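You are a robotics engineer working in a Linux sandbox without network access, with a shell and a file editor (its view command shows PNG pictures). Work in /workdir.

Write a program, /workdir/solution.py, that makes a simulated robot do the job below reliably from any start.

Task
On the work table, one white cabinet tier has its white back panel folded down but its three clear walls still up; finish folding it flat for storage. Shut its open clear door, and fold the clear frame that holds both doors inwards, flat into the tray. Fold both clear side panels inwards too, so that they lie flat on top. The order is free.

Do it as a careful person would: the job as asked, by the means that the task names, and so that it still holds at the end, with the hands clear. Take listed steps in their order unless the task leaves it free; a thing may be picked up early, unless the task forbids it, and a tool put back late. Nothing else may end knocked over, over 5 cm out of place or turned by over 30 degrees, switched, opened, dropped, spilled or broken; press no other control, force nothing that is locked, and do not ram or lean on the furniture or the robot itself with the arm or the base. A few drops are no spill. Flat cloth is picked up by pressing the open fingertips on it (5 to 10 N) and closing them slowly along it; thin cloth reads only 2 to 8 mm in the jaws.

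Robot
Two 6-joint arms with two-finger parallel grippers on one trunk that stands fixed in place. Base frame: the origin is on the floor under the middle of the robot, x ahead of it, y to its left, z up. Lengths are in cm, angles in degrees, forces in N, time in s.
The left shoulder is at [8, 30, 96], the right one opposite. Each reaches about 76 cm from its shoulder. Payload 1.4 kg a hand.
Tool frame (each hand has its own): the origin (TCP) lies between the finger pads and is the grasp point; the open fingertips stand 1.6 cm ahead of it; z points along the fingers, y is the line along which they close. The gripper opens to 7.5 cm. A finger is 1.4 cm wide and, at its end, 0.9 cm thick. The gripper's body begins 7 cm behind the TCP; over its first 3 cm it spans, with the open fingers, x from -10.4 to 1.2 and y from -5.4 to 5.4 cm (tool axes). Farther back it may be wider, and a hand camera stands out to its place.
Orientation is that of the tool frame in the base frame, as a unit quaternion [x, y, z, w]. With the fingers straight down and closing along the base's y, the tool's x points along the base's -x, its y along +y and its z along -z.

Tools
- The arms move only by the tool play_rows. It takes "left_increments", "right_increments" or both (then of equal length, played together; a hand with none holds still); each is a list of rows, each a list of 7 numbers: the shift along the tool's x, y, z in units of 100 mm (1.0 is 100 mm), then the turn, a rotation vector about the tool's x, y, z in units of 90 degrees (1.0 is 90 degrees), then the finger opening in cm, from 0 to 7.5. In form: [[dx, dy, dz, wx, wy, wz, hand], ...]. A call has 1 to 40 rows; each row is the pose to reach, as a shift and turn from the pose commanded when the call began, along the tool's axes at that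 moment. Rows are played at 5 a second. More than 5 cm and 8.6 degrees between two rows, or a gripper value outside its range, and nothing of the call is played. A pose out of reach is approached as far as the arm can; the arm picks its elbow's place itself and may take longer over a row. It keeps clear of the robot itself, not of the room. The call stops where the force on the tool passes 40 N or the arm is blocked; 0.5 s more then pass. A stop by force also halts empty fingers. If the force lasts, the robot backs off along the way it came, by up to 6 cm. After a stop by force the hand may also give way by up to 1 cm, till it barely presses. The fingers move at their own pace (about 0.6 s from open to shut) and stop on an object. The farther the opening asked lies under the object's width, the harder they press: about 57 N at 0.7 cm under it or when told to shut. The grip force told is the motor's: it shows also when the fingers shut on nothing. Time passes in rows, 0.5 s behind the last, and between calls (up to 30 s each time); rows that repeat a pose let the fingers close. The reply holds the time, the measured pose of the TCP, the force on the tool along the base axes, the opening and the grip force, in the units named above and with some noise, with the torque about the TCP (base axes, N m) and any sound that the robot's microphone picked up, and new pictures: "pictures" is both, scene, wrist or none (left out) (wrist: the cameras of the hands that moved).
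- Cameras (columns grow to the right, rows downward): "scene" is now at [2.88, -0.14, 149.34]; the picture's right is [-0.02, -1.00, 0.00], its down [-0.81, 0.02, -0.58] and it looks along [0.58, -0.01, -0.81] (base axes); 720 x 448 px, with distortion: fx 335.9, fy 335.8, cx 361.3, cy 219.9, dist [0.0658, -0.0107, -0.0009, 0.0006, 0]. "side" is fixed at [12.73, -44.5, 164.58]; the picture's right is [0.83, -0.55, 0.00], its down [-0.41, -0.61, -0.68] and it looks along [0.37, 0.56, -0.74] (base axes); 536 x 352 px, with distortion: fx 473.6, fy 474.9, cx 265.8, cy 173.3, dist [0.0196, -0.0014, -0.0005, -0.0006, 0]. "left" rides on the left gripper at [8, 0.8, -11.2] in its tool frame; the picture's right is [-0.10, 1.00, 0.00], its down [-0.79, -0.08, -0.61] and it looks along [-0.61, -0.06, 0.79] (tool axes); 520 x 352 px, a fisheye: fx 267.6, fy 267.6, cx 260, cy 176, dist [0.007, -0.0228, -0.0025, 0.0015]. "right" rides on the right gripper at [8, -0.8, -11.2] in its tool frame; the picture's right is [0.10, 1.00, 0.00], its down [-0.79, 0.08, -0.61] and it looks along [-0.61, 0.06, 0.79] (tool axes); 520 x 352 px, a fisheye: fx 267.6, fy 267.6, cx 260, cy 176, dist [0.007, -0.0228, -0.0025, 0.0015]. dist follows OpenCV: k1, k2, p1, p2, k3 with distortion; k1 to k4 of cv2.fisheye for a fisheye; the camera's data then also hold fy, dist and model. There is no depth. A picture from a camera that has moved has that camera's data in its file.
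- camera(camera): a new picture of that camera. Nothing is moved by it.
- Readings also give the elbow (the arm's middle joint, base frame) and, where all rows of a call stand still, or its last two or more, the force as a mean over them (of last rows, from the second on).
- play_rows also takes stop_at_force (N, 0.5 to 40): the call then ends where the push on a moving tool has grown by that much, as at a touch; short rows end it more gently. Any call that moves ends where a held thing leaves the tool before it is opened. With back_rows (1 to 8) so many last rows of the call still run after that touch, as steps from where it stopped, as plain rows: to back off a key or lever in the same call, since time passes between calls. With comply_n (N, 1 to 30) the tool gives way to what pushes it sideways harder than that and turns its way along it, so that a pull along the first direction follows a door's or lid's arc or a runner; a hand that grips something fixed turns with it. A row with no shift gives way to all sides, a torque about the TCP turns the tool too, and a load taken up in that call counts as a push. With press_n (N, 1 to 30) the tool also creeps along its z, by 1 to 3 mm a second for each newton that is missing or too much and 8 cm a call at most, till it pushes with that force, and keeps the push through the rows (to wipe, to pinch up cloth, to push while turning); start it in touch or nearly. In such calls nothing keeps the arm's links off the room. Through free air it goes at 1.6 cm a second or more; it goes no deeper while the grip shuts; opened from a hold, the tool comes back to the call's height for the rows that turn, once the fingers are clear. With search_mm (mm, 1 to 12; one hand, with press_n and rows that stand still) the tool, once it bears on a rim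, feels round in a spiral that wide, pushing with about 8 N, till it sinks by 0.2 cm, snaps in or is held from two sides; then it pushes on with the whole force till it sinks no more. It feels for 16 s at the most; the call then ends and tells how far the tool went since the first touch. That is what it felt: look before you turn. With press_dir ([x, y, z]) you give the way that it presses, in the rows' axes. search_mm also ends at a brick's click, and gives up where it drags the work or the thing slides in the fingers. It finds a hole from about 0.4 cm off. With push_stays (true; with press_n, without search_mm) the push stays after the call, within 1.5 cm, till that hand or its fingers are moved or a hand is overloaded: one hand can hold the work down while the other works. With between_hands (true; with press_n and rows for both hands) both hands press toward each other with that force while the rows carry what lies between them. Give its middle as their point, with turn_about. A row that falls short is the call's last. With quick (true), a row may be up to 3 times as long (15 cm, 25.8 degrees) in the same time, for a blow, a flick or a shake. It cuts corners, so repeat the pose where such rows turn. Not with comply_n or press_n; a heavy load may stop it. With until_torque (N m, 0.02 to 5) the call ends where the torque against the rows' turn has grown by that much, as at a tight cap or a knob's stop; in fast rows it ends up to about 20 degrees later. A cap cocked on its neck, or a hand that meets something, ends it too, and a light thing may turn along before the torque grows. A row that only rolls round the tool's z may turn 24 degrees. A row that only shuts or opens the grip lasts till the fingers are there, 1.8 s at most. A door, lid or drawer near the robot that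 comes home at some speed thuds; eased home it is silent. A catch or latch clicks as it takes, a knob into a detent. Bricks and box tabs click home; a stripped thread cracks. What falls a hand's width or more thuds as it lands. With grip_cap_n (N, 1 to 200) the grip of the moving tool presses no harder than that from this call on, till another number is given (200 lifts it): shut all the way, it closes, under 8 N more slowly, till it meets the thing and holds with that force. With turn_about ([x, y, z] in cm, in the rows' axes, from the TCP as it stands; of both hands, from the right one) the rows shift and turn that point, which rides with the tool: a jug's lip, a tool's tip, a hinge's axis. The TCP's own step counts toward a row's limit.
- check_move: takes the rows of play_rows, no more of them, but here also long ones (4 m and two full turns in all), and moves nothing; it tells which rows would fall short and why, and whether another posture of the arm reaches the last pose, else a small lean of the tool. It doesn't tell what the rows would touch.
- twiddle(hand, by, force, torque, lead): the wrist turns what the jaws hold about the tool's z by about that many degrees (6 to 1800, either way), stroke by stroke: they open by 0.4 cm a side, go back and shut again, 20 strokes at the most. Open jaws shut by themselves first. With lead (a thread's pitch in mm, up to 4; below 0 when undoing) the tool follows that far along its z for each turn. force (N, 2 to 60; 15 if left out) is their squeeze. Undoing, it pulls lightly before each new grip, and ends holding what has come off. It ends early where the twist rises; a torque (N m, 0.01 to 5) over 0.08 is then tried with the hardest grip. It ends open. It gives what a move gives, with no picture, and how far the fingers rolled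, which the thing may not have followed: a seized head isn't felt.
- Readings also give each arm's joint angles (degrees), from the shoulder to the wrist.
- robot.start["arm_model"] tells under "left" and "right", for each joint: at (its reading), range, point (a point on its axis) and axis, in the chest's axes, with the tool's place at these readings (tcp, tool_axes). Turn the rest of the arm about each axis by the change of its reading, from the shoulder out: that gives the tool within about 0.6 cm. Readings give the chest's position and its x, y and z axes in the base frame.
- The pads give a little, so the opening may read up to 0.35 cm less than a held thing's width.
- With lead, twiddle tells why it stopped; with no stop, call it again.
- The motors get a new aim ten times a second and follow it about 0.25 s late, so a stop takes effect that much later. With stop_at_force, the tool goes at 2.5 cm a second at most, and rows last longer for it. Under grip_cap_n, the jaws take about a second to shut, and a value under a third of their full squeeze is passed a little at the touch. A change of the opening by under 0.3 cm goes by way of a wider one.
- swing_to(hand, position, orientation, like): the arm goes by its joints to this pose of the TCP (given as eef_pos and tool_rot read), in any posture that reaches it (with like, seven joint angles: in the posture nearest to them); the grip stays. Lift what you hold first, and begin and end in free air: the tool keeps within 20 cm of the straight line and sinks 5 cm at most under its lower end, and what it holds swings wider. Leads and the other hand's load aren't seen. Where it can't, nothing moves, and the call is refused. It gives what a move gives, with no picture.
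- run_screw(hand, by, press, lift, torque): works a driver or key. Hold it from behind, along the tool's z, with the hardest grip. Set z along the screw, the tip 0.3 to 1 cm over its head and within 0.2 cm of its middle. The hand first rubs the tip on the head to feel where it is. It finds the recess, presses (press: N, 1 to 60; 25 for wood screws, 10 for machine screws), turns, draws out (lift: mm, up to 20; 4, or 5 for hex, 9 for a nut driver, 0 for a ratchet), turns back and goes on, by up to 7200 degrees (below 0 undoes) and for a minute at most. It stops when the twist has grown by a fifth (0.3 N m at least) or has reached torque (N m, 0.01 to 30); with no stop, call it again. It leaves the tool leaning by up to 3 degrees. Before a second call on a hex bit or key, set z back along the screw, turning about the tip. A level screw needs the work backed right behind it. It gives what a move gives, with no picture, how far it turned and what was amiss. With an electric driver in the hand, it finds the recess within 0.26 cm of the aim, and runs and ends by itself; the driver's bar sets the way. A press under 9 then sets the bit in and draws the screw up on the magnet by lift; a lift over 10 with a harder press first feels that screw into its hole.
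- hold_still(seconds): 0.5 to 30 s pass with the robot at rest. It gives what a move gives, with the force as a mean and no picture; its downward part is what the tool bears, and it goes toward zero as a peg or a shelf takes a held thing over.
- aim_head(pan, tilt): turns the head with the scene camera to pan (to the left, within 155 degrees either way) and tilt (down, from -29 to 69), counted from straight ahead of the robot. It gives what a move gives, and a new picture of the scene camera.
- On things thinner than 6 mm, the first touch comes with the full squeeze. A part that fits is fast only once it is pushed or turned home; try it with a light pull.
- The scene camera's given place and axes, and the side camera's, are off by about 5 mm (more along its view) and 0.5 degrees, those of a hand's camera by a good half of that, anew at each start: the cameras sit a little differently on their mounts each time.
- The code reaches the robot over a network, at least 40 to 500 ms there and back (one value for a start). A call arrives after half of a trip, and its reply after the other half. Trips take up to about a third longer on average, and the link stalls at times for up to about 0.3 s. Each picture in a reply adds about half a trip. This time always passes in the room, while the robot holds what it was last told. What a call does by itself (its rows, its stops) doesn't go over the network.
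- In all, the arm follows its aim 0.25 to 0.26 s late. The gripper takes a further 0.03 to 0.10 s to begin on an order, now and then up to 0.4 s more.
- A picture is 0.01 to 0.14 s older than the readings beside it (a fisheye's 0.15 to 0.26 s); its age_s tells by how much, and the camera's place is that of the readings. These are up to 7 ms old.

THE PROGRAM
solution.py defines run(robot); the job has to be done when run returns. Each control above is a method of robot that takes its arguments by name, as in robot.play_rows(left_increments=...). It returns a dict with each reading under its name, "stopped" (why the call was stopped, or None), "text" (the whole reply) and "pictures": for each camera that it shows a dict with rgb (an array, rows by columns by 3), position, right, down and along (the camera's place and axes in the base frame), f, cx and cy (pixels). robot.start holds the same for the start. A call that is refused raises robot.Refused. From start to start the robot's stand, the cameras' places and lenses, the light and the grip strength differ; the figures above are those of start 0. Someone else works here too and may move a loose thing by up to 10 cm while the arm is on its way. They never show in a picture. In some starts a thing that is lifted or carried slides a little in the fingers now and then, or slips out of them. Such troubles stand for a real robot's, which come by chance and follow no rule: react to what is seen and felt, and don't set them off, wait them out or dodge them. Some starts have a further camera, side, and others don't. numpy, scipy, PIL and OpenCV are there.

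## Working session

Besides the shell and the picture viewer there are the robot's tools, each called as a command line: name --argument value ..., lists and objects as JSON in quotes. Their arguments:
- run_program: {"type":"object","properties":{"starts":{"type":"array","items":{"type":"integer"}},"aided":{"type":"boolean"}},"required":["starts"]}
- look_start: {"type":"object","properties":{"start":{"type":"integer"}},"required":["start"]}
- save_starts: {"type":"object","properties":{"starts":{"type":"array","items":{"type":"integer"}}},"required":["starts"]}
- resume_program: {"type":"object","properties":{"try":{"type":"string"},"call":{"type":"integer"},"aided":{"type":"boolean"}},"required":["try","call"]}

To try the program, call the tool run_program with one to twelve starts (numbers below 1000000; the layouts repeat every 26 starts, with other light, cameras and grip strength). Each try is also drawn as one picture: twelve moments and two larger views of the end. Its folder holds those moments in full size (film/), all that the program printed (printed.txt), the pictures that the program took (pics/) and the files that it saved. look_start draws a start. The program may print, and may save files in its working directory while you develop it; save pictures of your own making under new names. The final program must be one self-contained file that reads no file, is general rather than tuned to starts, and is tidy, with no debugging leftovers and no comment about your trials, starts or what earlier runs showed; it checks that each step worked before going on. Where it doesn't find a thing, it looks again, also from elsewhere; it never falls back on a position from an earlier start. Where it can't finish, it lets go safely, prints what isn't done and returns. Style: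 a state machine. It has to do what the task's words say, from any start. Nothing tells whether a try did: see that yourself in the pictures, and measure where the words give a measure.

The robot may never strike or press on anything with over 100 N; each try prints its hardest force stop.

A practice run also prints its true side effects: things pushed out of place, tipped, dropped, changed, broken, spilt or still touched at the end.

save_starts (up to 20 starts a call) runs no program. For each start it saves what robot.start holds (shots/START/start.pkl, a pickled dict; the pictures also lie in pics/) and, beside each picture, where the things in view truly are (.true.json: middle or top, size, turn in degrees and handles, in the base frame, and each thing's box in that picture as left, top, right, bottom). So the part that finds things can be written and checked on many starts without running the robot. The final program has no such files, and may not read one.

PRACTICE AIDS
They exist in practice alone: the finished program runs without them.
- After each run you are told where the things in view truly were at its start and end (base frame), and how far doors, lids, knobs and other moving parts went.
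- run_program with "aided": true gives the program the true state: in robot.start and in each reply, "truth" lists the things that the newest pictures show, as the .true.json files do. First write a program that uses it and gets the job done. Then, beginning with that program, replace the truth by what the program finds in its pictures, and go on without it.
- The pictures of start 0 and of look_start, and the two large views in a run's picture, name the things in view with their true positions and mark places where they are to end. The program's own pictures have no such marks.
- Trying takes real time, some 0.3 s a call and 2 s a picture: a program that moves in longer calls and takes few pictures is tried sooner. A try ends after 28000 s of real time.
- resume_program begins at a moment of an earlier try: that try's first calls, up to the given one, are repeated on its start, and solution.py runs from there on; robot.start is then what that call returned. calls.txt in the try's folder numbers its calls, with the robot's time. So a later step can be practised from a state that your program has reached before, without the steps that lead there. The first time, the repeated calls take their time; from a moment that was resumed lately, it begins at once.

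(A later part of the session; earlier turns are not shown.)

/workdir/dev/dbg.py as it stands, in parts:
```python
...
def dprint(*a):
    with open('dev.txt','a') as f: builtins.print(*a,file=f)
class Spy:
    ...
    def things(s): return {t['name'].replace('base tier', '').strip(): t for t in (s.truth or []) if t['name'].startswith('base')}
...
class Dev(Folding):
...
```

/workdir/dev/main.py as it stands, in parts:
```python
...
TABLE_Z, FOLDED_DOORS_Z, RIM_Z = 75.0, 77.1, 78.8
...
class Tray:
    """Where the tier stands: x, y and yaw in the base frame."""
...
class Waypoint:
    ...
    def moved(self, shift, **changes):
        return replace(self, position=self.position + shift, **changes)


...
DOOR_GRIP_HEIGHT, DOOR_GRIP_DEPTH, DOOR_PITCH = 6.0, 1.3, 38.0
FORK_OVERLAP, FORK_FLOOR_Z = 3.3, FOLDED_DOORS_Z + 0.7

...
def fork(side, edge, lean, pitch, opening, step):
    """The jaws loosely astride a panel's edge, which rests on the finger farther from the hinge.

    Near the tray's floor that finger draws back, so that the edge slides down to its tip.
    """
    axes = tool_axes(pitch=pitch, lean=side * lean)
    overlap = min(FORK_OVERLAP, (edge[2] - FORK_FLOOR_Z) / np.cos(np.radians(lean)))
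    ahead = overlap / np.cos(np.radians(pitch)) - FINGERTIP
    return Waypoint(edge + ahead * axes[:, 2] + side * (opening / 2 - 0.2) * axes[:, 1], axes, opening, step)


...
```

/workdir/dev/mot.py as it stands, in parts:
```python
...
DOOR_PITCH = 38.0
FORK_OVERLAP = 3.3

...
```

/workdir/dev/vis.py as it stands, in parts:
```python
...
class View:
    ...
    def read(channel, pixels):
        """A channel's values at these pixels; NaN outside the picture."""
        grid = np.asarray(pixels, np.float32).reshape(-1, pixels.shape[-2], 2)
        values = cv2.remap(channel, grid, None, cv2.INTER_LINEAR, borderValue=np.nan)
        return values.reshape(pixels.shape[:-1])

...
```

run_program --starts '[3,7,33]' --aided true

```text
start 3: the program ran to its end; ended at 153 s after 56 calls; force stops 0; side effects: none; picture: runs/011_start3/film.png
truly, at the start (base frame, cm): base tier left door middle [42.4, 14.6, 87.1], turned to 50.0 degrees (shut 0.0, open 150.0); base tier door frame middle [50.4, 0.0, 84.6], turned to 90.0 degrees (shut 0.0, open 90.0); base tier left side panel middle [70.5, 23.5, 87.2], turned to 90.0 degrees (shut 0.0, open 90.0); base tier right side panel middle [70.5, -23.5, 87.2], turned to 90.0 degrees (shut 0.0, open 90.0); base tier right door middle [50.4, -10.9, 87.1], turned to 0.0 degrees (shut 0.0, open 150.0); base tier left snap bead middle [70.5, 23.3, 96.7], slid to 0.0 (shut 0.0, open 0.4); base tier front snap bead middle [50.6, 0.0, 96.7], slid to 0.0 (shut 0.0, open 0.4); base tier back snap bead middle [70.7, 0.0, 76.6], slid to 0.0 (shut 0.0, open 0.4)
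truly, at the end (base frame, cm): base tier left door middle [62.4, 11.1, 76.8], turned to -0.0 degrees (shut 0.0, open 150.0); base tier door frame middle [59.8, 0.3, 76.8], turned to -0.0 degrees (shut 0.0, open 90.0); base tier left side panel middle [72.3, 14.3, 77.9], turned to -0.0 degrees (shut 0.0, open 90.0); base tier right side panel middle [71.9, -14.1, 77.9], turned to -0.0 degrees (shut 0.0, open 90.0)
truly, parts that move: base tier left door turns from 0 (shut) to 150 (open) degrees: 50 at the start, -0 to 50 on the way, -0 at the end; base tier door frame turns from 0 (shut) to 90 (open) degrees: 90 at the start, -0 to 90 on the way, -0 at the end; base tier left side panel turns from 0 (shut) to 90 (open) degrees: 90 at the start, -0 to 90 on the way, -0 at the end; base tier right side panel turns from 0 (shut) to 90 (open) degrees: 90 at the start, -0 to 90 on the way, -0 at the end; base tier right door turns from 0 (shut) to 150 (open) degrees: 0 at the start, 0 to 0 on the way, -0 at the end; base tier left snap bead slides from 0 (shut) to 4 (open) mm: 0 at the start, 0 to 0 on the way, 0 at the end; base tier front snap bead slides from 0 (shut) to 4 (open) mm: 0 at the start, 0 to 0 on the way, 0 at the end; base tier back snap bead slides from 0 (shut) to 4 (open) mm: 0 at the start, 0 to 0 on the way, 0 at the end
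The tier is folded flat.

start 7: the program ran to its end; ended at 145 s after 56 calls; force stops 0; side effects: none; picture: runs/011_start7/film.png
truly, at the start (base frame, cm): base tier left door middle [37.4, 9.6, 87.1], turned to 50.0 degrees (shut 0.0, open 150.0); base tier door frame middle [45.4, -5.0, 84.6], turned to 90.0 degrees (shut 0.0, open 90.0); base tier left side panel middle [65.5, 18.5, 87.2], turned to 90.0 degrees (shut 0.0, open 90.0); base tier right side panel middle [65.5, -28.5, 87.2], turned to 90.0 degrees (shut 0.0, open 90.0); base tier right door middle [45.4, -15.9, 87.1], turned to 0.0 degrees (shut 0.0, open 150.0); base tier left snap bead middle [65.5, 18.3, 96.7], slid to 0.0 (shut 0.0, open 0.4); base tier front snap bead middle [45.6, -5.0, 96.7], slid to 0.0 (shut 0.0, open 0.4); next tier right door middle [81.2, 41.1, 76.8], turned to -0.0 degrees (shut 0.0, open 150.0); base tier back snap bead middle [65.7, -5.0, 76.6], slid to 0.0 (shut 0.0, open 0.4)
truly, at the end (base frame, cm): base tier left door middle [55.6, 5.9, 76.8], turned to -0.0 degrees (shut 0.0, open 150.0); base tier door frame middle [53.2, -5.0, 76.8], turned to -0.0 degrees (shut 0.0, open 90.0); base tier left side panel middle [65.4, 9.3, 77.9], turned to -0.0 degrees (shut 0.0, open 90.0); base tier right side panel middle [65.4, -19.2, 77.9], turned to -0.0 degrees (shut 0.0, open 90.0); base tier right door middle [55.6, -15.9, 76.8], turned to -0.0 degrees (shut 0.0, open 150.0)
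truly, parts that move: base tier left door turns from 0 (shut) to 150 (open) degrees: 50 at the start, -0 to 50 on the way, -0 at the end; base tier door frame turns from 0 (shut) to 90 (open) degrees: 90 at the start, -0 to 90 on the way, -0 at the end; base tier left side panel turns from 0 (shut) to 90 (open) degrees: 90 at the start, -0 to 90 on the way, -0 at the end; base tier right side panel turns from 0 (shut) to 90 (open) degrees: 90 at the start, -0 to 90 on the way, -0 at the end; base tier right door turns from 0 (shut) to 150 (open) degrees: 0 at the start, 0 to 0 on the way, -0 at the end; base tier left snap bead slides from 0 (shut) to 4 (open) mm: 0 at the start, 0 to 0 on the way, 0 at the end; base tier front snap bead slides from 0 (shut) to 4 (open) mm: 0 at the start, 0 to 0 on the way, 0 at the end; next tier right door turns from 0 (shut) to 150 (open) degrees: -0 at the start, -0 to -0 on the way, -0 at the end
The tier is folded flat.

start 33: the program ran to its end; ended at 152 s after 56 calls; force stops 0; side effects: none; picture: runs/011_start33/film.png
truly, at the start (base frame, cm): base tier left door middle [37.4, 9.6, 87.1], turned to 50.0 degrees (shut 0.0, open 150.0); base tier door frame middle [45.4, -5.0, 84.6], turned to 90.0 degrees (shut 0.0, open 90.0); base tier left side panel middle [65.5, 18.5, 87.2], turned to 90.0 degrees (shut 0.0, open 90.0); base tier right side panel middle [65.5, -28.5, 87.2], turned to 90.0 degrees (shut 0.0, open 90.0); base tier right door middle [45.4, -15.9, 87.1], turned to 0.0 degrees (shut 0.0, open 150.0); base tier left snap bead middle [65.5, 18.3, 96.7], slid to 0.0 (shut 0.0, open 0.4); base tier front snap bead middle [45.6, -5.0, 96.7], slid to 0.0 (shut 0.0, open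 0.4); next tier right door middle [81.2, 41.1, 76.8], turned to -0.0 degrees (shut 0.0, open 150.0); base tier back snap bead middle [65.7, -5.0, 76.6], slid to 0.0 (shut 0.0, open 0.4)
truly, at the end (base frame, cm): base tier left door middle [55.6, 5.8, 76.8], turned to -0.0 degrees (shut 0.0, open 150.0); base tier door frame middle [53.1, -5.1, 76.8], turned to -0.0 degrees (shut 0.0, open 90.0); base tier left side panel middle [65.4, 9.2, 77.9], turned to -0.0 degrees (shut 0.0, open 90.0); base tier right side panel middle [65.5, -19.3, 77.9], turned to -0.0 degrees (shut 0.0, open 90.0); base tier right door middle [55.7, -16.0, 76.8], turned to -0.0 degrees (shut 0.0, open 150.0)
truly, parts that move: base tier left door turns from 0 (shut) to 150 (open) degrees: 50 at the start, -0 to 50 on the way, -0 at the end; base tier door frame turns from 0 (shut) to 90 (open) degrees: 90 at the start, -0 to 90 on the way, -0 at the end; base tier left side panel turns from 0 (shut) to 90 (open) degrees: 90 at the start, -0 to 90 on the way, -0 at the end; base tier right side panel turns from 0 (shut) to 90 (open) degrees: 90 at the start, -0 to 90 on the way, -0 at the end; base tier right door turns from 0 (shut) to 150 (open) degrees: 0 at the start, 0 to 0 on the way, -0 at the end; base tier left snap bead slides from 0 (shut) to 4 (open) mm: 0 at the start, 0 to 0 on the way, 0 at the end; base tier front snap bead slides from 0 (shut) to 4 (open) mm: 0 at the start, 0 to 0 on the way, 0 at the end; next tier right door turns from 0 (shut) to 150 (open) degrees: -0 at the start, -0 to -0 on the way, -0 at the end
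The tier is folded flat.
```

```bash
cd /workdir; for s in 3 7 33; do echo == $s; cut -c1-230 runs/011_start$s/dev.txt | sed 's/, / /g; s/RD=-\?0.0 //'; done
```

```text
== 3
survey [70.71 -0.14 -0.05] sup [0.98 0.63 0.65] {1: 50.5} {1: 90.0 -1: 89.5} False False | LD=50.0 FR=90.0 LS=90.0 RS=90.0 piv [50.4 0.0]
-> LOWER_BY_DOOR
  #11 r 14 t 20.6 [32.19 3.26 85.04] lag [ 0.  -0.6 -0. ] F [-2.5 -4.6 4.2] op 7.47  LD=50.0 FR=90.0 LS=90.0 RS=90.0 piv [50.4 0.0]
  #13 r 9 t 25.5 [36.91 8.12 82.83] lag [ 0.  -0.   0.2] F [-1.6 -2.0 0.1] op 7.47  LD=50.0 FR=90.0 LS=90.0 RS=90.0 piv [50.4 0.0]
  #14 r 3 t 31.6 [37.02 8.01 82.8] lag [ 0.1 -0.2  0.1] F [0.0 -1.0 2.6] op 0.44  LD=42.7 FR=90.0 LS=90.0 RS=90.0 piv [50.4 0.0]
  #15 r 40 t 40.4 [56.0 8.44 91.56] lag [-1.3  0.5  0.1] F [-9.2 -4.7 0.1] op 0.46  LD=47.1 FR=-0.0 LS=90.0 RS=90.0 piv [50.5 0.0]
  #16 r 9 t 43.2 [57.54 8.95 91.74] lag [-1.2  1.   1. ] F [-0.9 1.0 0.6] op 0.44  LD=47.9 FR=-0.0 LS=90.0 RS=90.0 piv [52.0 0.4]
  #17 r 40 t 52.0 [54.96 1.36 80.97] lag [0.6 0.6 0.4] F [4.2 2.5 -1.0] op 4.98 ['heard: click'] LD=-0.0 FR=-0.0 LS=90.0 RS=90.0 piv [52.0 0.4]
  #18 r 24 t 57.7 [53.22 -2.02 84.31] lag [ 0.1  0.2 -0.3] F [6.9 2.9 -4.0] op 4.98  LD=-0.0 FR=-0.0 LS=90.0 RS=90.0 piv [52.0 0.4]
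  #20 l 3 t 60.4 [29.25 32.92 100.2] lag [0.1 0.1 0. ] F [2.1 0.7 1.3] op 0.0  LD=-0.0 FR=-0.0 LS=90.0 RS=90.0 piv [52.0 0.4]
  #21 r 9 t 63.0 [32.45 -5.39 99.45] lag [ 0.1 -0.2 -0.9] F [0.6 -1.8 -2.6] op 4.98  LD=-0.0 FR=-0.0 LS=90.0 RS=90.0 piv [52.0 0.4]
  #22 r 12 t 67.0 [29.13 -32.66 100.51] lag [-0.2  0.3  0.2] F [-2.0 1.8 -2.6] op 0.0  LD=-0.0 FR=-0.0 LS=90.0 RS=90.0 piv [52.0 0.4]
survey [72.31 -0.15 -0.89] sup [1.   0.67 0.67] {} {1: 89.5 -1: 89.5} True True | LD=-0.0 FR=-0.0 LS=90.0 RS=90.0 piv [52.0 0.4]
-> LOWER_LEFT
  #28 l 9 t 74.3 [54.15 23.36 102.05] lag [-0.2 -0.   0. ] F [-8.1 2.7 -4.1] op 7.49  LD=-0.0 FR=-0.0 LS=90.0 RS=90.0 piv [52.0 0.4]
  #30 l 10 t 80.0 [59.15 22.69 94.99] lag [-0.2  0.3  0.4] F [-5.6 0.6 -0.3] op 2.53  LD=-0.0 FR=-0.0 LS=89.8 RS=90.0 piv [52.0 0.4]
  #31 l 3 t 83.1 [59.21 22.8 94.98] lag [-0.1  0.4  0.4] F [-2.6 0.6 0.6] op 0.58  LD=-0.0 FR=-0.0 LS=87.2 RS=90.0 piv [52.0 0.4]
  #32 l 40 t 91.9 [58.65 7.83 81.2] lag [0.7 0.  0.4] F [6.4 -2.9 0.4] op 7.02  LD=-0.0 FR=-0.0 LS=5.6 RS=90.0 piv [52.0 0.4]
  #33 l 32 t 99.3 [55.5 4.07 83.9] lag [ 0.1  0.  -0.9] F [0.2 -1.3 -0.7] op 7.02 ['heard: thud'] LD=-0.0 FR=-0.0 LS=-0.0 RS=90.0 piv [52.0 0.4]
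  #35 l 10 t 103.4 [32.41 7.09 100.33] lag [0.5 0.  0.3] F [2.5 -1.3 0.7] op 7.02  LD=-0.0 FR=-0.0 LS=-0.0 RS=90.0 piv [52.0 0.4]
  #36 l 11 t 107.2 [28.8 32.7 99.8] lag [-0.2 -0.2 -0.2] F [-2.6 -1.2 -1.6] op 0.0  LD=-0.0 FR=-0.0 LS=-0.0 RS=90.0 piv [52.0 0.4]
  #37 r 3 t 108.7 [29.44 -33.02 100.45] lag [-0.   0.3  0.5] F [-0.9 0.5 2.0] op 0.0  LD=-0.0 FR=-0.0 LS=-0.0 RS=90.0 piv [52.0 0.4]
survey [72.3  -0.25 -0.87] sup [1.   0.65 0.67] {} {-1: 89.5} True True | LD=-0.0 FR=-0.0 LS=-0.0 RS=90.0 piv [52.0 0.4]
-> LOWER_RIGHT
  #43 r 9 t 116.1 [53.84 -23.67 101.6] lag [-0.1 -0.  -0. ] F [-8.2 -2.2 -4.4] op 7.49  LD=-0.0 FR=-0.0 LS=-0.0 RS=90.0 piv [52.0 0.4]
  #45 r 10 t 121.7 [58.76 -22.72 94.63] lag [-0.2  0.1  0.4] F [-3.2 -1.1 0.0] op 2.46  LD=-0.0 FR=-0.0 LS=-0.0 RS=90.0 piv [52.0 0.4]
  #46 r 3 t 124.3 [58.82 -22.57 94.65] lag [-0.2  0.2  0.4] F [2.4 -0.3 2.8] op 0.6  LD=-0.0 FR=-0.0 LS=-0.0 RS=88.9 piv [52.0 0.4]
  #47 r 40 t 133.2 [58.86 -8.2 81.37] lag [ 0.8 -0.   1. ] F [2.9 -0.2 1.6] op 6.94  LD=-0.0 FR=-0.0 LS=-0.0 RS=10.1 piv [52.0 0.4]
  #48 r 32 t 140.4 [55.57 -4.76 83.51] lag [-0.  -0.4 -0.8] F [-0.5 -1.0 -1.7] op 6.95  LD=-0.0 FR=-0.0 LS=-0.0 RS=-0.0 piv [52.0 0.4]
  #50 l 3 t 143.2 [29.02 32.99 100.03] lag [-0.2 -0.2 -0.3] F [-1.7 -1.6 -1.5] op 0.0  LD=-0.0 FR=-0.0 LS=-0.0 RS=-0.0 piv [52.0 0.4]
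  #51 r 10 t 146.0 [32.48 -7.34 99.5] lag [ 0.2 -0.  -0.1] F [1.8 3.6 2.2] op 6.95  LD=-0.0 FR=-0.0 LS=-0.0 RS=-0.0 piv [52.0 0.4]
  #52 r 11 t 149.9 [29.26 -33.26 99.48] lag [-0.   0.1 -0.1] F [-2.2 0.5 -1.5] op 0.0  LD=-0.0 FR=-0.0 LS=-0.0 RS=-0.0 piv [52.0 0.4]
survey [72.27 -0.2  -0.84] sup [1.   0.66 0.66] {} {} True True | LD=-0.0 FR=-0.0 LS=-0.0 RS=-0.0 piv [52.0 0.4]
-> DONE
== 7
survey [65.42 -4.81  0.08] sup [0.98 0.69 0.73] {1: 50.0} {1: 88.5 -1: 89.0} False False | LD=50.0 FR=90.0 LS=90.0 RS=90.0 piv [45.4 -5.0]
-> LOWER_BY_DOOR
  #10 r 12 t 18.1 [26.32 -1.0 84.75] lag [-0.1 -0.1 -0. ] F [0.6 -1.8 5.3] op 7.5  LD=50.0 FR=90.0 LS=90.0 RS=90.0 piv [45.4 -5.0]
  #12 r 9 t 22.7 [30.94 3.45 82.31] lag [-0.1 -0.1 -0.1] F [0.9 -0.5 -1.5] op 7.5  LD=50.0 FR=90.0 LS=90.0 RS=90.0 piv [45.4 -5.0]
  #13 r 3 t 28.9 [31.46 2.97 82.23] lag [ 0.4 -0.6 -0.1] F [-0.4 -2.3 1.3] op 0.45  LD=47.7 FR=89.9 LS=90.0 RS=90.0 piv [45.4 -4.9]
  #14 r 40 t 37.7 [51.37 3.22 91.08] lag [-0.1 -0.2 -0.1] F [-5.9 -3.1 -1.4] op 0.55  LD=48.6 FR=7.7 LS=90.0 RS=90.0 piv [45.3 -5.0]
  #15 r 9 t 40.2 [52.84 3.1 90.5] lag [-0.1 -0.3  0. ] F [-4.5 -3.8 -0.7] op 0.55  LD=48.4 FR=2.1 LS=90.0 RS=90.0 piv [45.3 -5.0]
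  #16 r 40 t 48.9 [48.31 -3.97 79.41] lag [-0.2 -0.1 -0.9] F [4.4 2.1 -2.7] op 4.98 ['heard: thud'] LD=4.1 FR=-0.0 LS=90.0 RS=90.0 piv [45.3 -5.0]
  #17 r 24 t 54.5 [47.48 -6.72 84.25] lag [ 0.2  0.1 -0.1] F [4.1 1.4 -2.7] op 5.01 ['heard: click'] LD=-0.0 FR=-0.0 LS=90.0 RS=90.0 piv [45.3 -5.0]
  #19 l 3 t 57.0 [28.94 32.95 99.66] lag [-0.1 -0.  -0.3] F [-2.8 0.5 -2.9] op 0.01  LD=-0.0 FR=-0.0 LS=90.0 RS=90.0 piv [45.3 -5.0]
  #20 r 8 t 59.4 [31.75 -9.85 99.53] lag [-0.1 -0.1 -0.5] F [-0.1 -2.0 -3.1] op 5.01  LD=-0.0 FR=-0.0 LS=90.0 RS=90.0 piv [45.3 -5.0]
  #21 r 10 t 62.7 [28.54 -32.88 99.89] lag [-0.3  0.  -0.1] F [-1.4 1.6 -2.5] op 0.0  LD=-0.0 FR=-0.0 LS=90.0 RS=90.0 piv [45.3 -5.0]
survey [65.35 -4.75  0.2 ] sup [0.98 0.67 0.72] {} {1: 89.5 -1: 88.5} True True | LD=-0.0 FR=-0.0 LS=90.0 RS=90.0 piv [45.3 -5.0]
-> LOWER_LEFT
  #28 l 8 t 69.2 [46.18 18.89 101.88] lag [-0.5  0.3 -0.2] F [-4.1 3.5 -3.9] op 7.5  LD=-0.0 FR=-0.0 LS=90.0 RS=90.0 piv [45.3 -5.0]
  #30 l 10 t 74.7 [51.61 17.74 94.55] lag [-0.1  0.  -0. ] F [-5.0 2.4 -1.5] op 2.48  LD=-0.0 FR=-0.0 LS=90.0 RS=90.0 piv [45.3 -5.0]
  #31 l 3 t 77.3 [51.57 17.86 94.61] lag [-0.1  0.1  0.1] F [-2.4 0.8 0.1] op 0.59  LD=-0.0 FR=-0.0 LS=88.1 RS=90.0 piv [45.3 -5.0]
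  #32 l 40 t 86.0 [50.94 2.89 81.05] lag [ 0.6 -0.4  0.4] F [3.5 -4.0 -0.6] op 6.97  LD=-0.0 FR=-0.0 LS=5.8 RS=90.0 piv [45.4 -5.0]
  #33 l 35 t 93.7 [47.22 -0.23 83.61] lag [-0.   0.3 -1. ] F [-0.2 1.3 -2.6] op 6.97 ['heard: thud'] LD=-0.0 FR=-0.0 LS=-0.0 RS=90.0 piv [45.3 -5.0]
  #35 l 8 t 97.3 [32.17 2.23 100.08] lag [ 0.2 -0.2 -0. ] F [3.5 -3.6 1.2] op 6.97  LD=-0.0 FR=-0.0 LS=-0.0 RS=90.0 piv [45.3 -5.0]
  #36 l 13 t 101.4 [28.95 33.06 99.91] lag [ 0.   0.  -0.2] F [-1.4 -0.1 -2.2] op 0.0  LD=-0.0 FR=-0.0 LS=-0.0 RS=90.0 piv [45.3 -5.0]
  #37 r 3 t 102.8 [28.77 -33.04 99.89] lag [-0.3 -0.  -0.2] F [-1.6 2.1 -2.5] op 0.0  LD=-0.0 FR=-0.0 LS=-0.0 RS=90.0 piv [45.3 -5.0]
survey [65.34 -4.73  0.25] sup [0.99 0.66 0.72] {} {-1: 89.0} True True | LD=-0.0 FR=-0.0 LS=-0.0 RS=90.0 piv [45.3 -5.0]
-> LOWER_RIGHT
  #43 r 7 t 109.2 [46.8 -27.96 102.01] lag [-0.5  0.  -0.2] F [-0.3 -1.5 -0.7] op 7.48  LD=-0.0 FR=-0.0 LS=-0.0 RS=90.0 piv [45.3 -5.0]
  #45 r 10 t 114.7 [52.31 -27.36 95.57] lag [-0.  -0.3  0.8] F [-0.7 -1.7 1.6] op 2.49  LD=-0.0 FR=-0.0 LS=-0.0 RS=89.8 piv [45.3 -5.0]
  #46 r 3 t 117.8 [52.34 -27.44 95.52] lag [ 0.  -0.4  0.7] F [1.1 -1.7 2.3] op 0.58  LD=-0.0 FR=-0.0 LS=-0.0 RS=87.2 piv [45.3 -5.0]
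  #47 r 40 t 126.5 [51.42 -12.39 81.24] lag [0.4 0.2 0.3] F [1.7 -0.4 1.3] op 7.05 ['heard: thud'] LD=-0.0 FR=-0.0 LS=-0.0 RS=-0.0 piv [45.3 -5.0]
  #48 r 31 t 133.5 [48.29 -8.98 83.96] lag [-0.3 -0.2 -1. ] F [2.3 1.1 -1.9] op 7.05  LD=-0.0 FR=-0.0 LS=-0.0 RS=-0.0 piv [45.3 -5.0]
  #50 l 3 t 136.0 [29.09 33.09 100.03] lag [ 0.2  0.1 -0. ] F [2.3 0.8 1.3] op 0.0  LD=-0.0 FR=-0.0 LS=-0.0 RS=-0.0 piv [45.3 -5.0]
  #51 r 8 t 138.4 [32.73 -11.6 100.37] lag [0.6 0.2 0.2] F [2.7 1.9 2.2] op 7.05  LD=-0.0 FR=-0.0 LS=-0.0 RS=-0.0 piv [45.3 -5.0]
  #52 r 10 t 141.9 [28.94 -32.99 100.01] lag [-0.2 -0.  -0.2] F [-1.9 0.4 0.0] op 0.0  LD=-0.0 FR=-0.0 LS=-0.0 RS=-0.0 piv [45.3 -5.0]
survey [65.31 -4.77  0.22] sup [1.   0.67 0.73] {} {} True True | LD=-0.0 FR=-0.0 LS=-0.0 RS=-0.0 piv [45.3 -5.0]
-> DONE
== 33
survey [65.59 -5.3  -0.18] sup [0.93 0.68 0.69] {1: 50.5} {1: 89.5 -1: 87.5} False False | LD=50.0 FR=90.0 LS=90.0 RS=90.0 piv [45.4 -5.0]
-> LOWER_BY_DOOR
  #10 r 12 t 19.0 [27.06 -1.53 85.05] lag [-0.1 -0.3 -0. ] F [0.2 -1.9 4.1] op 7.48  LD=50.0 FR=90.0 LS=90.0 RS=90.0 piv [45.4 -5.0]
  #12 r 9 t 23.9 [31.87 2.88 82.42] lag [-0.  -0.2 -0.3] F [0.8 -0.2 1.9] op 7.48  LD=50.0 FR=90.0 LS=90.0 RS=90.0 piv [45.4 -5.0]
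  #13 r 3 t 30.2 [32.09 2.71 82.44] lag [ 0.2 -0.4 -0.3] F [0.3 -0.5 0.4] op 0.45  LD=46.1 FR=89.9 LS=90.0 RS=90.0 piv [45.4 -5.0]
  #14 r 40 t 39.0 [51.8 2.77 91.02] lag [-0.5 -0.1 -0.5] F [-4.6 -1.3 -0.5] op 0.52  LD=48.4 FR=5.9 LS=90.0 RS=90.0 piv [45.3 -5.1]
  #15 r 9 t 41.7 [53.26 2.73 90.48] lag [-0.5 -0.1 -0.3] F [-5.8 -2.2 -1.7] op 0.52  LD=48.5 FR=-0.0 LS=90.0 RS=90.0 piv [45.3 -5.1]
  #16 r 40 t 50.5 [49.14 -4.57 79.65] lag [-0.2 -0.2 -1. ] F [4.1 2.0 -3.2] op 4.98  LD=3.4 FR=-0.0 LS=90.0 RS=90.0 piv [45.3 -5.1]
  #17 r 23 t 56.0 [48.26 -7.28 84.44] lag [ 0.2  0.  -0.2] F [6.0 1.8 -2.5] op 4.96 ['heard: click'] LD=-0.0 FR=-0.0 LS=90.0 RS=90.0 piv [45.3 -5.1]
  #19 l 3 t 58.8 [28.7 32.99 99.79] lag [-0.1  0.  -0.2] F [-1.8 0.4 -2.3] op 0.0  LD=-0.0 FR=-0.0 LS=90.0 RS=90.0 piv [45.3 -5.1]
  #20 r 8 t 61.2 [32.49 -10.34 99.91] lag [ 0.1 -0.  -0.4] F [2.3 0.8 -0.6] op 4.96  LD=-0.0 FR=-0.0 LS=90.0 RS=90.0 piv [45.3 -5.1]
  #21 r 10 t 64.8 [29.28 -33.05 100.21] lag [-0.2 -0.1 -0.1] F [-1.6 1.2 -1.9] op 0.01  LD=-0.0 FR=-0.0 LS=90.0 RS=90.0 piv [45.3 -5.1]
survey [65.52 -5.35  0.03] sup [0.96 0.67 0.7 ] {} {1: 89.5 -1: 87.5} True True | LD=-0.0 FR=-0.0 LS=90.0 RS=90.0 piv [45.3 -5.1]
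-> LOWER_LEFT
  #28 l 8 t 72.6 [46.45 18.2 101.9] lag [-0.4  0.2 -0.1] F [0.8 0.4 0.1] op 7.48  LD=-0.0 FR=-0.0 LS=90.0 RS=90.0 piv [45.3 -5.1]
  #30 l 10 t 78.3 [51.61 17.36 94.47] lag [-0.2  0.2  0.1] F [-4.3 3.0 -0.9] op 2.47  LD=-0.0 FR=-0.0 LS=89.8 RS=90.0 piv [45.3 -5.1]
  #31 l 3 t 81.3 [51.65 17.44 94.42] lag [-0.2  0.3  0. ] F [-5.0 2.6 0.4] op 0.61  LD=-0.0 FR=-0.0 LS=87.1 RS=90.0 piv [45.3 -5.1]
  #32 l 40 t 90.1 [51.08 2.36 81.06] lag [ 0.6 -0.4  0.6] F [1.5 0.1 1.0] op 7.03  LD=-0.0 FR=-0.0 LS=3.9 RS=90.0 piv [45.3 -5.1]
  #33 l 35 t 98.0 [47.36 -0.64 83.67] lag [ 0.   0.5 -0.8] F [0.2 2.3 -1.4] op 7.02 ['heard: thud'] LD=-0.0 FR=-0.0 LS=-0.0 RS=90.0 piv [45.3 -5.1]
  #35 l 8 t 101.9 [32.08 1.81 99.87] lag [ 0.2 -0.1 -0.1] F [2.2 -3.0 0.1] op 7.02  LD=-0.0 FR=-0.0 LS=-0.0 RS=90.0 piv [45.3 -5.1]
  #36 l 13 t 106.2 [28.72 33.09 99.8] lag [-0.1  0.1 -0.2] F [-1.3 -0.2 -1.4] op 0.0  LD=-0.0 FR=-0.0 LS=-0.0 RS=90.0 piv [45.3 -5.1]
  #37 r 3 t 107.7 [29.41 -32.98 100.29] lag [-0.2 -0.   0.1] F [-1.6 -0.6 0.0] op 0.01  LD=-0.0 FR=-0.0 LS=-0.0 RS=90.0 piv [45.3 -5.1]
survey [65.53 -5.38  0.04] sup [0.97 0.64 0.7 ] {} {-1: 87.5} True True | LD=-0.0 FR=-0.0 LS=-0.0 RS=90.0 piv [45.3 -5.1]
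-> LOWER_RIGHT
  #43 r 7 t 115.1 [47.45 -28.11 102.04] lag [-0.4 -0.1 -0.1] F [-8.1 -0.4 -4.1] op 7.49  LD=-0.0 FR=-0.0 LS=-0.0 RS=90.0 piv [45.3 -5.1]
  #45 r 10 t 120.8 [52.88 -27.52 95.14] lag [ 0.  -0.4  0.5] F [-2.0 -2.8 0.0] op 2.46  LD=-0.0 FR=-0.0 LS=-0.0 RS=89.8 piv [45.3 -5.1]
  #46 r 3 t 123.6 [52.86 -27.88 95.17] lag [-0.  -0.7  0.5] F [-0.4 -1.4 1.7] op 0.69  LD=-0.0 FR=-0.0 LS=-0.0 RS=88.4 piv [45.3 -5.1]
  #47 r 40 t 132.5 [52.09 -12.72 81.08] lag [0.5 0.4 0.3] F [1.8 0.6 0.6] op 6.97  LD=-0.0 FR=-0.0 LS=-0.0 RS=4.6 piv [45.3 -5.1]
  #48 r 32 t 139.8 [48.94 -9.55 83.95] lag [-0.2 -0.2 -0.9] F [-0.3 -0.5 -2.8] op 6.94 ['heard: thud'] LD=-0.0 FR=-0.0 LS=-0.0 RS=-0.0 piv [45.3 -5.1]
  #50 l 3 t 142.5 [28.77 33.07 99.86] lag [-0.2  0.1 -0.2] F [-1.7 0.4 -1.7] op 0.0  LD=-0.0 FR=-0.0 LS=-0.0 RS=-0.0 piv [45.3 -5.1]
  #51 r 8 t 144.9 [33.01 -12.3 100.28] lag [0.4 0.  0.2] F [2.4 1.2 0.3] op 6.94  LD=-0.0 FR=-0.0 LS=-0.0 RS=-0.0 piv [45.3 -5.1]
  #52 r 9 t 148.4 [29.41 -32.96 99.94] lag [-0.2 -0.  -0.2] F [-1.6 1.6 -2.4] op 0.0  LD=-0.0 FR=-0.0 LS=-0.0 RS=-0.0 piv [45.3 -5.1]
survey [65.45 -5.17  0.05] sup [0.97 0.65 0.7 ] {} {} True True | LD=-0.0 FR=-0.0 LS=-0.0 RS=-0.0 piv [45.3 -5.1]
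-> DONE
```

```bash
cd /workdir; cat > dev/e9.py <<'EOF'
FORK_FLOOR_Z = FOLDED_DOORS_Z + 0.1
def run(robot):
    robot=Spy(robot); job=Dev(robot); robot.job=job
    robot.peek=True
    job.run()
EOF
cat dev/main.py dev/dbg.py dev/e9.py > solution.py
cat > dev/sh.sh <<'EOF'
for d in runs/$1_*; do echo "== $d"; grep -E "heard|#(1[4-8]|3[1-3]|4[6-8]) " $d/dev.txt | sed 's/, / /g; s/RD=-\?0.0 //; s/[LR]S=90.0 //g' | cut -c1-200; done
EOF
```

```text
(no output)
```

run_program --starts '[3,7,33]' --aided true

```text
start 3: the program ran to its end; ended at 155 s after 56 calls; force stops 0; side effects: none; picture: runs/012_start3/film.png
truly, at the start (base frame, cm): base tier left door middle [42.4, 14.6, 87.1], turned to 50.0 degrees (shut 0.0, open 150.0); base tier door frame middle [50.4, 0.0, 84.6], turned to 90.0 degrees (shut 0.0, open 90.0); base tier left side panel middle [70.5, 23.5, 87.2], turned to 90.0 degrees (shut 0.0, open 90.0); base tier right side panel middle [70.5, -23.5, 87.2], turned to 90.0 degrees (shut 0.0, open 90.0); base tier right door middle [50.4, -10.9, 87.1], turned to 0.0 degrees (shut 0.0, open 150.0); base tier left snap bead middle [70.5, 23.3, 96.7], slid to 0.0 (shut 0.0, open 0.4); base tier front snap bead middle [50.6, 0.0, 96.7], slid to 0.0 (shut 0.0, open 0.4); base tier back snap bead middle [70.7, 0.0, 76.6], slid to 0.0 (shut 0.0, open 0.4)
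truly, at the end (base frame, cm): base tier left door middle [62.4, 11.2, 76.8], turned to -0.0 degrees (shut 0.0, open 150.0); base tier door frame middle [59.7, 0.3, 76.8], turned to -0.0 degrees (shut 0.0, open 90.0); base tier left side panel middle [72.2, 14.4, 77.9], turned to -0.0 degrees (shut 0.0, open 90.0); base tier right side panel middle [71.8, -14.1, 77.9], turned to -0.0 degrees (shut 0.0, open 90.0)
truly, parts that move: base tier left door turns from 0 (shut) to 150 (open) degrees: 50 at the start, -0 to 50 on the way, -0 at the end; base tier door frame turns from 0 (shut) to 90 (open) degrees: 90 at the start, -0 to 90 on the way, -0 at the end; base tier left side panel turns from 0 (shut) to 90 (open) degrees: 90 at the start, -0 to 90 on the way, -0 at the end; base tier right side panel turns from 0 (shut) to 90 (open) degrees: 90 at the start, -0 to 90 on the way, -0 at the end; base tier right door turns from 0 (shut) to 150 (open) degrees: 0 at the start, 0 to 0 on the way, -0 at the end; base tier left snap bead slides from 0 (shut) to 4 (open) mm: 0 at the start, 0 to 0 on the way, 0 at the end; base tier front snap bead slides from 0 (shut) to 4 (open) mm: 0 at the start, 0 to 0 on the way, 0 at the end; base tier back snap bead slides from 0 (shut) to 4 (open) mm: 0 at the start, 0 to 0 on the way, 0 at the end
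The tier is folded flat.

start 7: the program ran to its end; ended at 147 s after 56 calls; force stops 0; side effects: none; picture: runs/012_start7/film.png
truly, at the start (base frame, cm): base tier left door middle [37.4, 9.6, 87.1], turned to 50.0 degrees (shut 0.0, open 150.0); base tier door frame middle [45.4, -5.0, 84.6], turned to 90.0 degrees (shut 0.0, open 90.0); base tier left side panel middle [65.5, 18.5, 87.2], turned to 90.0 degrees (shut 0.0, open 90.0); base tier right side panel middle [65.5, -28.5, 87.2], turned to 90.0 degrees (shut 0.0, open 90.0); base tier right door middle [45.4, -15.9, 87.1], turned to 0.0 degrees (shut 0.0, open 150.0); base tier left snap bead middle [65.5, 18.3, 96.7], slid to 0.0 (shut 0.0, open 0.4); base tier front snap bead middle [45.6, -5.0, 96.7], slid to 0.0 (shut 0.0, open 0.4); next tier right door middle [81.2, 41.1, 76.8], turned to -0.0 degrees (shut 0.0, open 150.0); base tier back snap bead middle [65.7, -5.0, 76.6], slid to 0.0 (shut 0.0, open 0.4)
truly, at the end (base frame, cm): base tier left door middle [55.7, 5.9, 76.8], turned to -0.0 degrees (shut 0.0, open 150.0); base tier door frame middle [53.2, -5.0, 76.8], turned to -0.0 degrees (shut 0.0, open 90.0); base tier left side panel middle [65.5, 9.3, 77.9], turned to -0.0 degrees (shut 0.0, open 90.0); base tier right side panel middle [65.4, -19.2, 77.9], turned to -0.0 degrees (shut 0.0, open 90.0); base tier right door middle [55.6, -15.9, 76.8], turned to -0.0 degrees (shut 0.0, open 150.0)
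truly, parts that move: base tier left door turns from 0 (shut) to 150 (open) degrees: 50 at the start, -0 to 50 on the way, -0 at the end; base tier door frame turns from 0 (shut) to 90 (open) degrees: 90 at the start, -0 to 90 on the way, -0 at the end; base tier left side panel turns from 0 (shut) to 90 (open) degrees: 90 at the start, -0 to 90 on the way, -0 at the end; base tier right side panel turns from 0 (shut) to 90 (open) degrees: 90 at the start, -0 to 90 on the way, -0 at the end; base tier right door turns from 0 (shut) to 150 (open) degrees: 0 at the start, 0 to 0 on the way, -0 at the end; base tier left snap bead slides from 0 (shut) to 4 (open) mm: 0 at the start, 0 to 0 on the way, 0 at the end; base tier front snap bead slides from 0 (shut) to 4 (open) mm: 0 at the start, 0 to 0 on the way, 0 at the end; next tier right door turns from 0 (shut) to 150 (open) degrees: -0 at the start, -0 to -0 on the way, -0 at the end
The tier is folded flat.

start 33: the program ran to its end; ended at 153 s after 56 calls; force stops 0; side effects: none; picture: runs/012_start33/film.png
truly, at the start (base frame, cm): base tier left door middle [37.4, 9.6, 87.1], turned to 50.0 degrees (shut 0.0, open 150.0); base tier door frame middle [45.4, -5.0, 84.6], turned to 90.0 degrees (shut 0.0, open 90.0); base tier left side panel middle [65.5, 18.5, 87.2], turned to 90.0 degrees (shut 0.0, open 90.0); base tier right side panel middle [65.5, -28.5, 87.2], turned to 90.0 degrees (shut 0.0, open 90.0); base tier right door middle [45.4, -15.9, 87.1], turned to 0.0 degrees (shut 0.0, open 150.0); base tier left snap bead middle [65.5, 18.3, 96.7], slid to 0.0 (shut 0.0, open 0.4); base tier front snap bead middle [45.6, -5.0, 96.7], slid to 0.0 (shut 0.0, open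 0.4); next tier right door middle [81.2, 41.1, 76.8], turned to -0.0 degrees (shut 0.0, open 150.0); base tier back snap bead middle [65.7, -5.0, 76.6], slid to 0.0 (shut 0.0, open 0.4)
truly, at the end (base frame, cm): base tier left door middle [55.5, 5.7, 76.8], turned to -0.0 degrees (shut 0.0, open 150.0); base tier door frame middle [53.1, -5.2, 76.8], turned to -0.0 degrees (shut 0.0, open 90.0); base tier left side panel middle [65.3, 9.1, 77.9], turned to -0.0 degrees (shut 0.0, open 90.0); base tier right side panel middle [65.4, -19.3, 77.9], turned to -0.0 degrees (shut 0.0, open 90.0); base tier right door middle [55.6, -16.1, 76.8], turned to -0.0 degrees (shut 0.0, open 150.0)
truly, parts that move: base tier left door turns from 0 (shut) to 150 (open) degrees: 50 at the start, -0 to 50 on the way, -0 at the end; base tier door frame turns from 0 (shut) to 90 (open) degrees: 90 at the start, -0 to 90 on the way, -0 at the end; base tier left side panel turns from 0 (shut) to 90 (open) degrees: 90 at the start, -0 to 90 on the way, -0 at the end; base tier right side panel turns from 0 (shut) to 90 (open) degrees: 90 at the start, -0 to 90 on the way, -0 at the end; base tier right door turns from 0 (shut) to 150 (open) degrees: 0 at the start, 0 to 0 on the way, -0 at the end; base tier left snap bead slides from 0 (shut) to 4 (open) mm: 0 at the start, 0 to 0 on the way, 0 at the end; base tier front snap bead slides from 0 (shut) to 4 (open) mm: 0 at the start, 0 to 0 on the way, 0 at the end; next tier right door turns from 0 (shut) to 150 (open) degrees: -0 at the start, -0 to -0 on the way, -0 at the end
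The tier is folded flat.
```

```bash
cd /workdir; bash dev/sh.sh 012
```

```text
== runs/012_start3
  #14 r 3 t 33.6 [36.92 8.02 82.78] lag [ 0.1 -0.2  0.1] F [-1.6 -1.7 1.3] op 0.45  LD=42.9 FR=90.0 piv [50.4 0.0]
  #15 r 40 t 42.5 [56.07 8.45 91.47] lag [-1.2  0.4  0. ] F [-8.0 -4.4 0.7] op 0.48  LD=46.5 FR=0.1 piv [50.6 0.2]
  #16 r 9 t 45.1 [57.49 8.95 91.69] lag [-1.2  1.   0.9] F [-8.5 -2.1 2.2] op 0.45  LD=47.8 FR=-0.0 piv [51.9 0.5]
  #17 r 40 t 54.0 [55.57 2.17 80.85] lag [0.8 0.9 0.8] F [5.4 3.4 -1.6] op 4.97  LD=4.0 FR=-0.0 piv [51.9 0.5]
  #18 r 23 t 59.4 [53.69 -1.43 83.73] lag [ 0.   0.2 -0.3] F [3.4 1.6 -4.3] op 4.97 ['heard: click'] LD=-0.0 FR=-0.0 piv [51.9 0.5]
  #31 l 3 t 84.6 [59.38 23.14 95.23] lag [0.  0.3 0.6] F [-2.9 1.3 0.2] op 0.61  LD=-0.0 FR=-0.0 LS=88.1 piv [51.9 0.5]
  #32 l 40 t 93.4 [58.99 8.39 81.18] lag [ 0.4 -0.1  1. ] F [-0.5 1.1 1.5] op 7.07  LD=-0.0 FR=-0.0 LS=7.2 piv [51.9 0.5]
  #33 l 32 t 100.7 [56.19 4.99 83.5] lag [ 0.2  0.2 -0.7] F [4.2 -5.3 -2.0] op 7.08  LD=-0.0 FR=-0.0 LS=-0.0 piv [51.9 0.5]
  #46 r 3 t 126.1 [58.7 -22.41 94.59] lag [-0.2  0.1  0.3] F [-0.2 -0.4 1.2] op 0.56  LD=-0.0 FR=-0.0 LS=-0.0 RS=88.6 piv [51.9 0.5]
  #47 r 40 t 134.9 [59.01 -8.21 81.4] lag [0.4 0.1 1.6] F [3.8 5.5 3.2] op 6.95  LD=-0.0 FR=-0.0 LS=-0.0 RS=9.4 piv [51.9 0.5]
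  #48 r 32 t 142.3 [56.21 -4.84 82.96] lag [ 0.  -0.3 -0.8] F [-4.5 -5.0 -0.1] op 7.0 ['heard: thud'] LD=-0.0 FR=-0.0 LS=-0.0 RS=-0.0 piv [51.9 0.5]
== runs/012_start33
  #14 r 40 t 40.2 [51.84 2.67 91.08] lag [-0.5 -0.1 -0.4] F [-4.9 -1.4 -0.5] op 0.52  LD=48.5 FR=5.8 piv [45.2 -5.2]
  #15 r 9 t 42.8 [53.3 2.6 90.48] lag [-0.4 -0.2 -0.4] F [-6.3 -2.6 -1.3] op 0.5 ['heard: thud'] LD=48.4 FR=-0.0 piv [45.2 -5.2]
  #16 r 40 t 51.7 [49.73 -3.96 79.18] lag [-0.1 -0.  -0.9] F [3.7 2.2 -4.0] op 5.06  LD=4.1 FR=-0.0 piv [45.2 -5.2]
  #17 r 23 t 57.1 [48.86 -6.72 83.84] lag [ 0.2  0.1 -0.2] F [6.4 2.7 -3.9] op 5.06 ['heard: click'] LD=-0.0 FR=-0.0 piv [45.2 -5.2]
  #31 l 3 t 82.5 [51.49 17.26 94.65] lag [-0.2  0.3  0.2] F [-0.5 1.0 1.0] op 0.58  LD=-0.0 FR=-0.0 LS=86.8 piv [45.2 -5.2]
  #32 l 40 t 91.3 [51.5 2.89 81.08] lag [ 0.5 -0.   1.1] F [1.3 -0.2 1.8] op 7.01  LD=-0.0 FR=-0.0 LS=6.8 piv [45.2 -5.2]
  #33 l 33 t 98.8 [48.1 -0.48 83.36] lag [ 0.1  0.4 -0.6] F [2.9 -3.5 -1.5] op 7.01  LD=-0.0 FR=-0.0 LS=-0.0 piv [45.2 -5.2]
  #46 r 3 t 124.3 [52.79 -27.95 95.22] lag [-0.1 -0.8  0.6] F [-0.9 -1.3 1.5] op 0.69  LD=-0.0 FR=-0.0 LS=-0.0 RS=88.2 piv [45.2 -5.2]
  #47 r 40 t 133.1 [52.57 -13.28 80.53] lag [0.3 0.3 0.3] F [0.2 -0.5 0.0] op 6.96  LD=-0.0 FR=-0.0 LS=-0.0 RS=5.3 piv [45.2 -5.2]
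  #48 r 32 t 140.4 [49.55 -10.01 83.33] lag [-0.2 -0.2 -0.9] F [0.5 -0.2 -1.2] op 6.96 ['heard: thud'] LD=-0.0 FR=-0.0 LS=-0.0 RS=-0.0 piv [45.2 -5.2]
== runs/012_start7
  #14 r 40 t 38.9 [51.36 3.26 91.1] lag [-0.1 -0.2 -0.1] F [-3.8 -2.4 -0.3] op 0.55  LD=48.6 FR=7.7 piv [45.4 -5.0]
  #15 r 9 t 41.4 [52.89 3.11 90.5] lag [-0.  -0.3  0. ] F [-4.5 -2.4 -0.5] op 0.55  LD=48.3 FR=1.8 piv [45.4 -5.0]
  #16 r 40 t 50.2 [48.86 -3.44 78.89] lag [-0.2 -0.1 -0.8] F [3.6 1.6 -3.3] op 4.96 ['heard: thud'] LD=4.3 FR=-0.0 piv [45.4 -5.0]
  #17 r 23 t 55.6 [48.12 -5.93 83.69] lag [ 0.2  0.2 -0. ] F [5.4 1.1 -4.0] op 4.96 ['heard: click'] LD=-0.0 FR=-0.0 piv [45.4 -5.0]
  #31 l 3 t 79.1 [51.77 17.91 94.56] lag [-0.   0.2  0. ] F [-2.5 1.7 0.2] op 0.64  LD=-0.0 FR=-0.0 LS=88.2 piv [45.4 -5.0]
  #32 l 40 t 87.9 [51.63 3.47 81.07] lag [ 0.5 -0.2  1.1] F [-1.0 2.5 2.3] op 7.01  LD=-0.0 FR=-0.0 LS=8.2 piv [45.4 -4.9]
  #33 l 34 t 95.4 [48.1 0.33 83.1] lag [-0.   0.5 -0.9] F [1.4 -0.3 -1.3] op 7.02  LD=-0.0 FR=-0.0 LS=-0.0 piv [45.3 -5.0]
  #46 r 3 t 120.0 [52.18 -27.38 95.4] lag [ 0.  -0.3  0.7] F [0.7 -1.7 2.6] op 0.6  LD=-0.0 FR=-0.0 LS=-0.0 RS=87.0 piv [45.3 -5.0]
  #47 r 40 t 128.7 [51.87 -12.73 80.55] lag [0.3 0.5 0.3] F [1.6 1.2 -0.1] op 7.06  LD=-0.0 FR=-0.0 LS=-0.0 RS=3.6 piv [45.4 -5.0]
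  #48 r 31 t 135.6 [48.76 -9.58 83.3] lag [-0.3 -0.2 -0.9] F [0.6 0.0 -3.8] op 7.05  LD=-0.0 FR=-0.0 LS=-0.0 RS=-0.0 piv [45.4 -5.0]
```

```bash
cd /workdir; python3 - <<'EOF'
s=open('dev/main.py').read()
s=s.replace("FORK_OVERLAP, FORK_FLOOR_Z = 3.3, FOLDED_DOORS_Z + 0.7","FORK_OVERLAP = 3.3")
s=s.replace("(edge[2] - FORK_FLOOR_Z)","(edge[2] - FOLDED_DOORS_Z)")
open('dev/main.py','w').write(s)
EOF
cat > dev/e10.py <<'EOF'
class Faulty(Dev):
    def begin(self, side, plans):
        n=self.n=getattr(self,'n',0)+1
        if self.mode=='stale' and n in (1,3):
            self.tray=Tray(*(self.tray.pose+([3,-4,0] if n==1 else [0,-2.5,0]))); dprint('stale tray',self.tray.pose)
        hand,plan=super().begin(side,plans)
        if self.mode=='miss' and n in (1,3,5):
            d={1:np.array([-3.,-3,0]),3:np.array([0,0,4.5]),5:np.array([0,-4.5,0])}[n]
            plan={k:[w.moved(d) for w in p] for k,p in plan.items()}; dprint('shifted plan',d)
        if self.mode=='slip' and n==1:
            plan['fold']=[w if i<9 else replace(w,opening=3.0) for i,w in enumerate(plan['fold'])]
        return hand,plan
def run(robot):
    robot=Spy(robot); job=Faulty(robot); robot.job=job
    piv=robot.things()['door frame']['pivot']
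    job.mode='stale' if piv[0]>48 else 'miss' if piv[1]<-2 else 'slip'
    dprint(job.mode)
    robot.peek=True
    job.run()
EOF
cat dev/main.py dev/dbg.py dev/e10.py > solution.py
```

```text
(no output)
```

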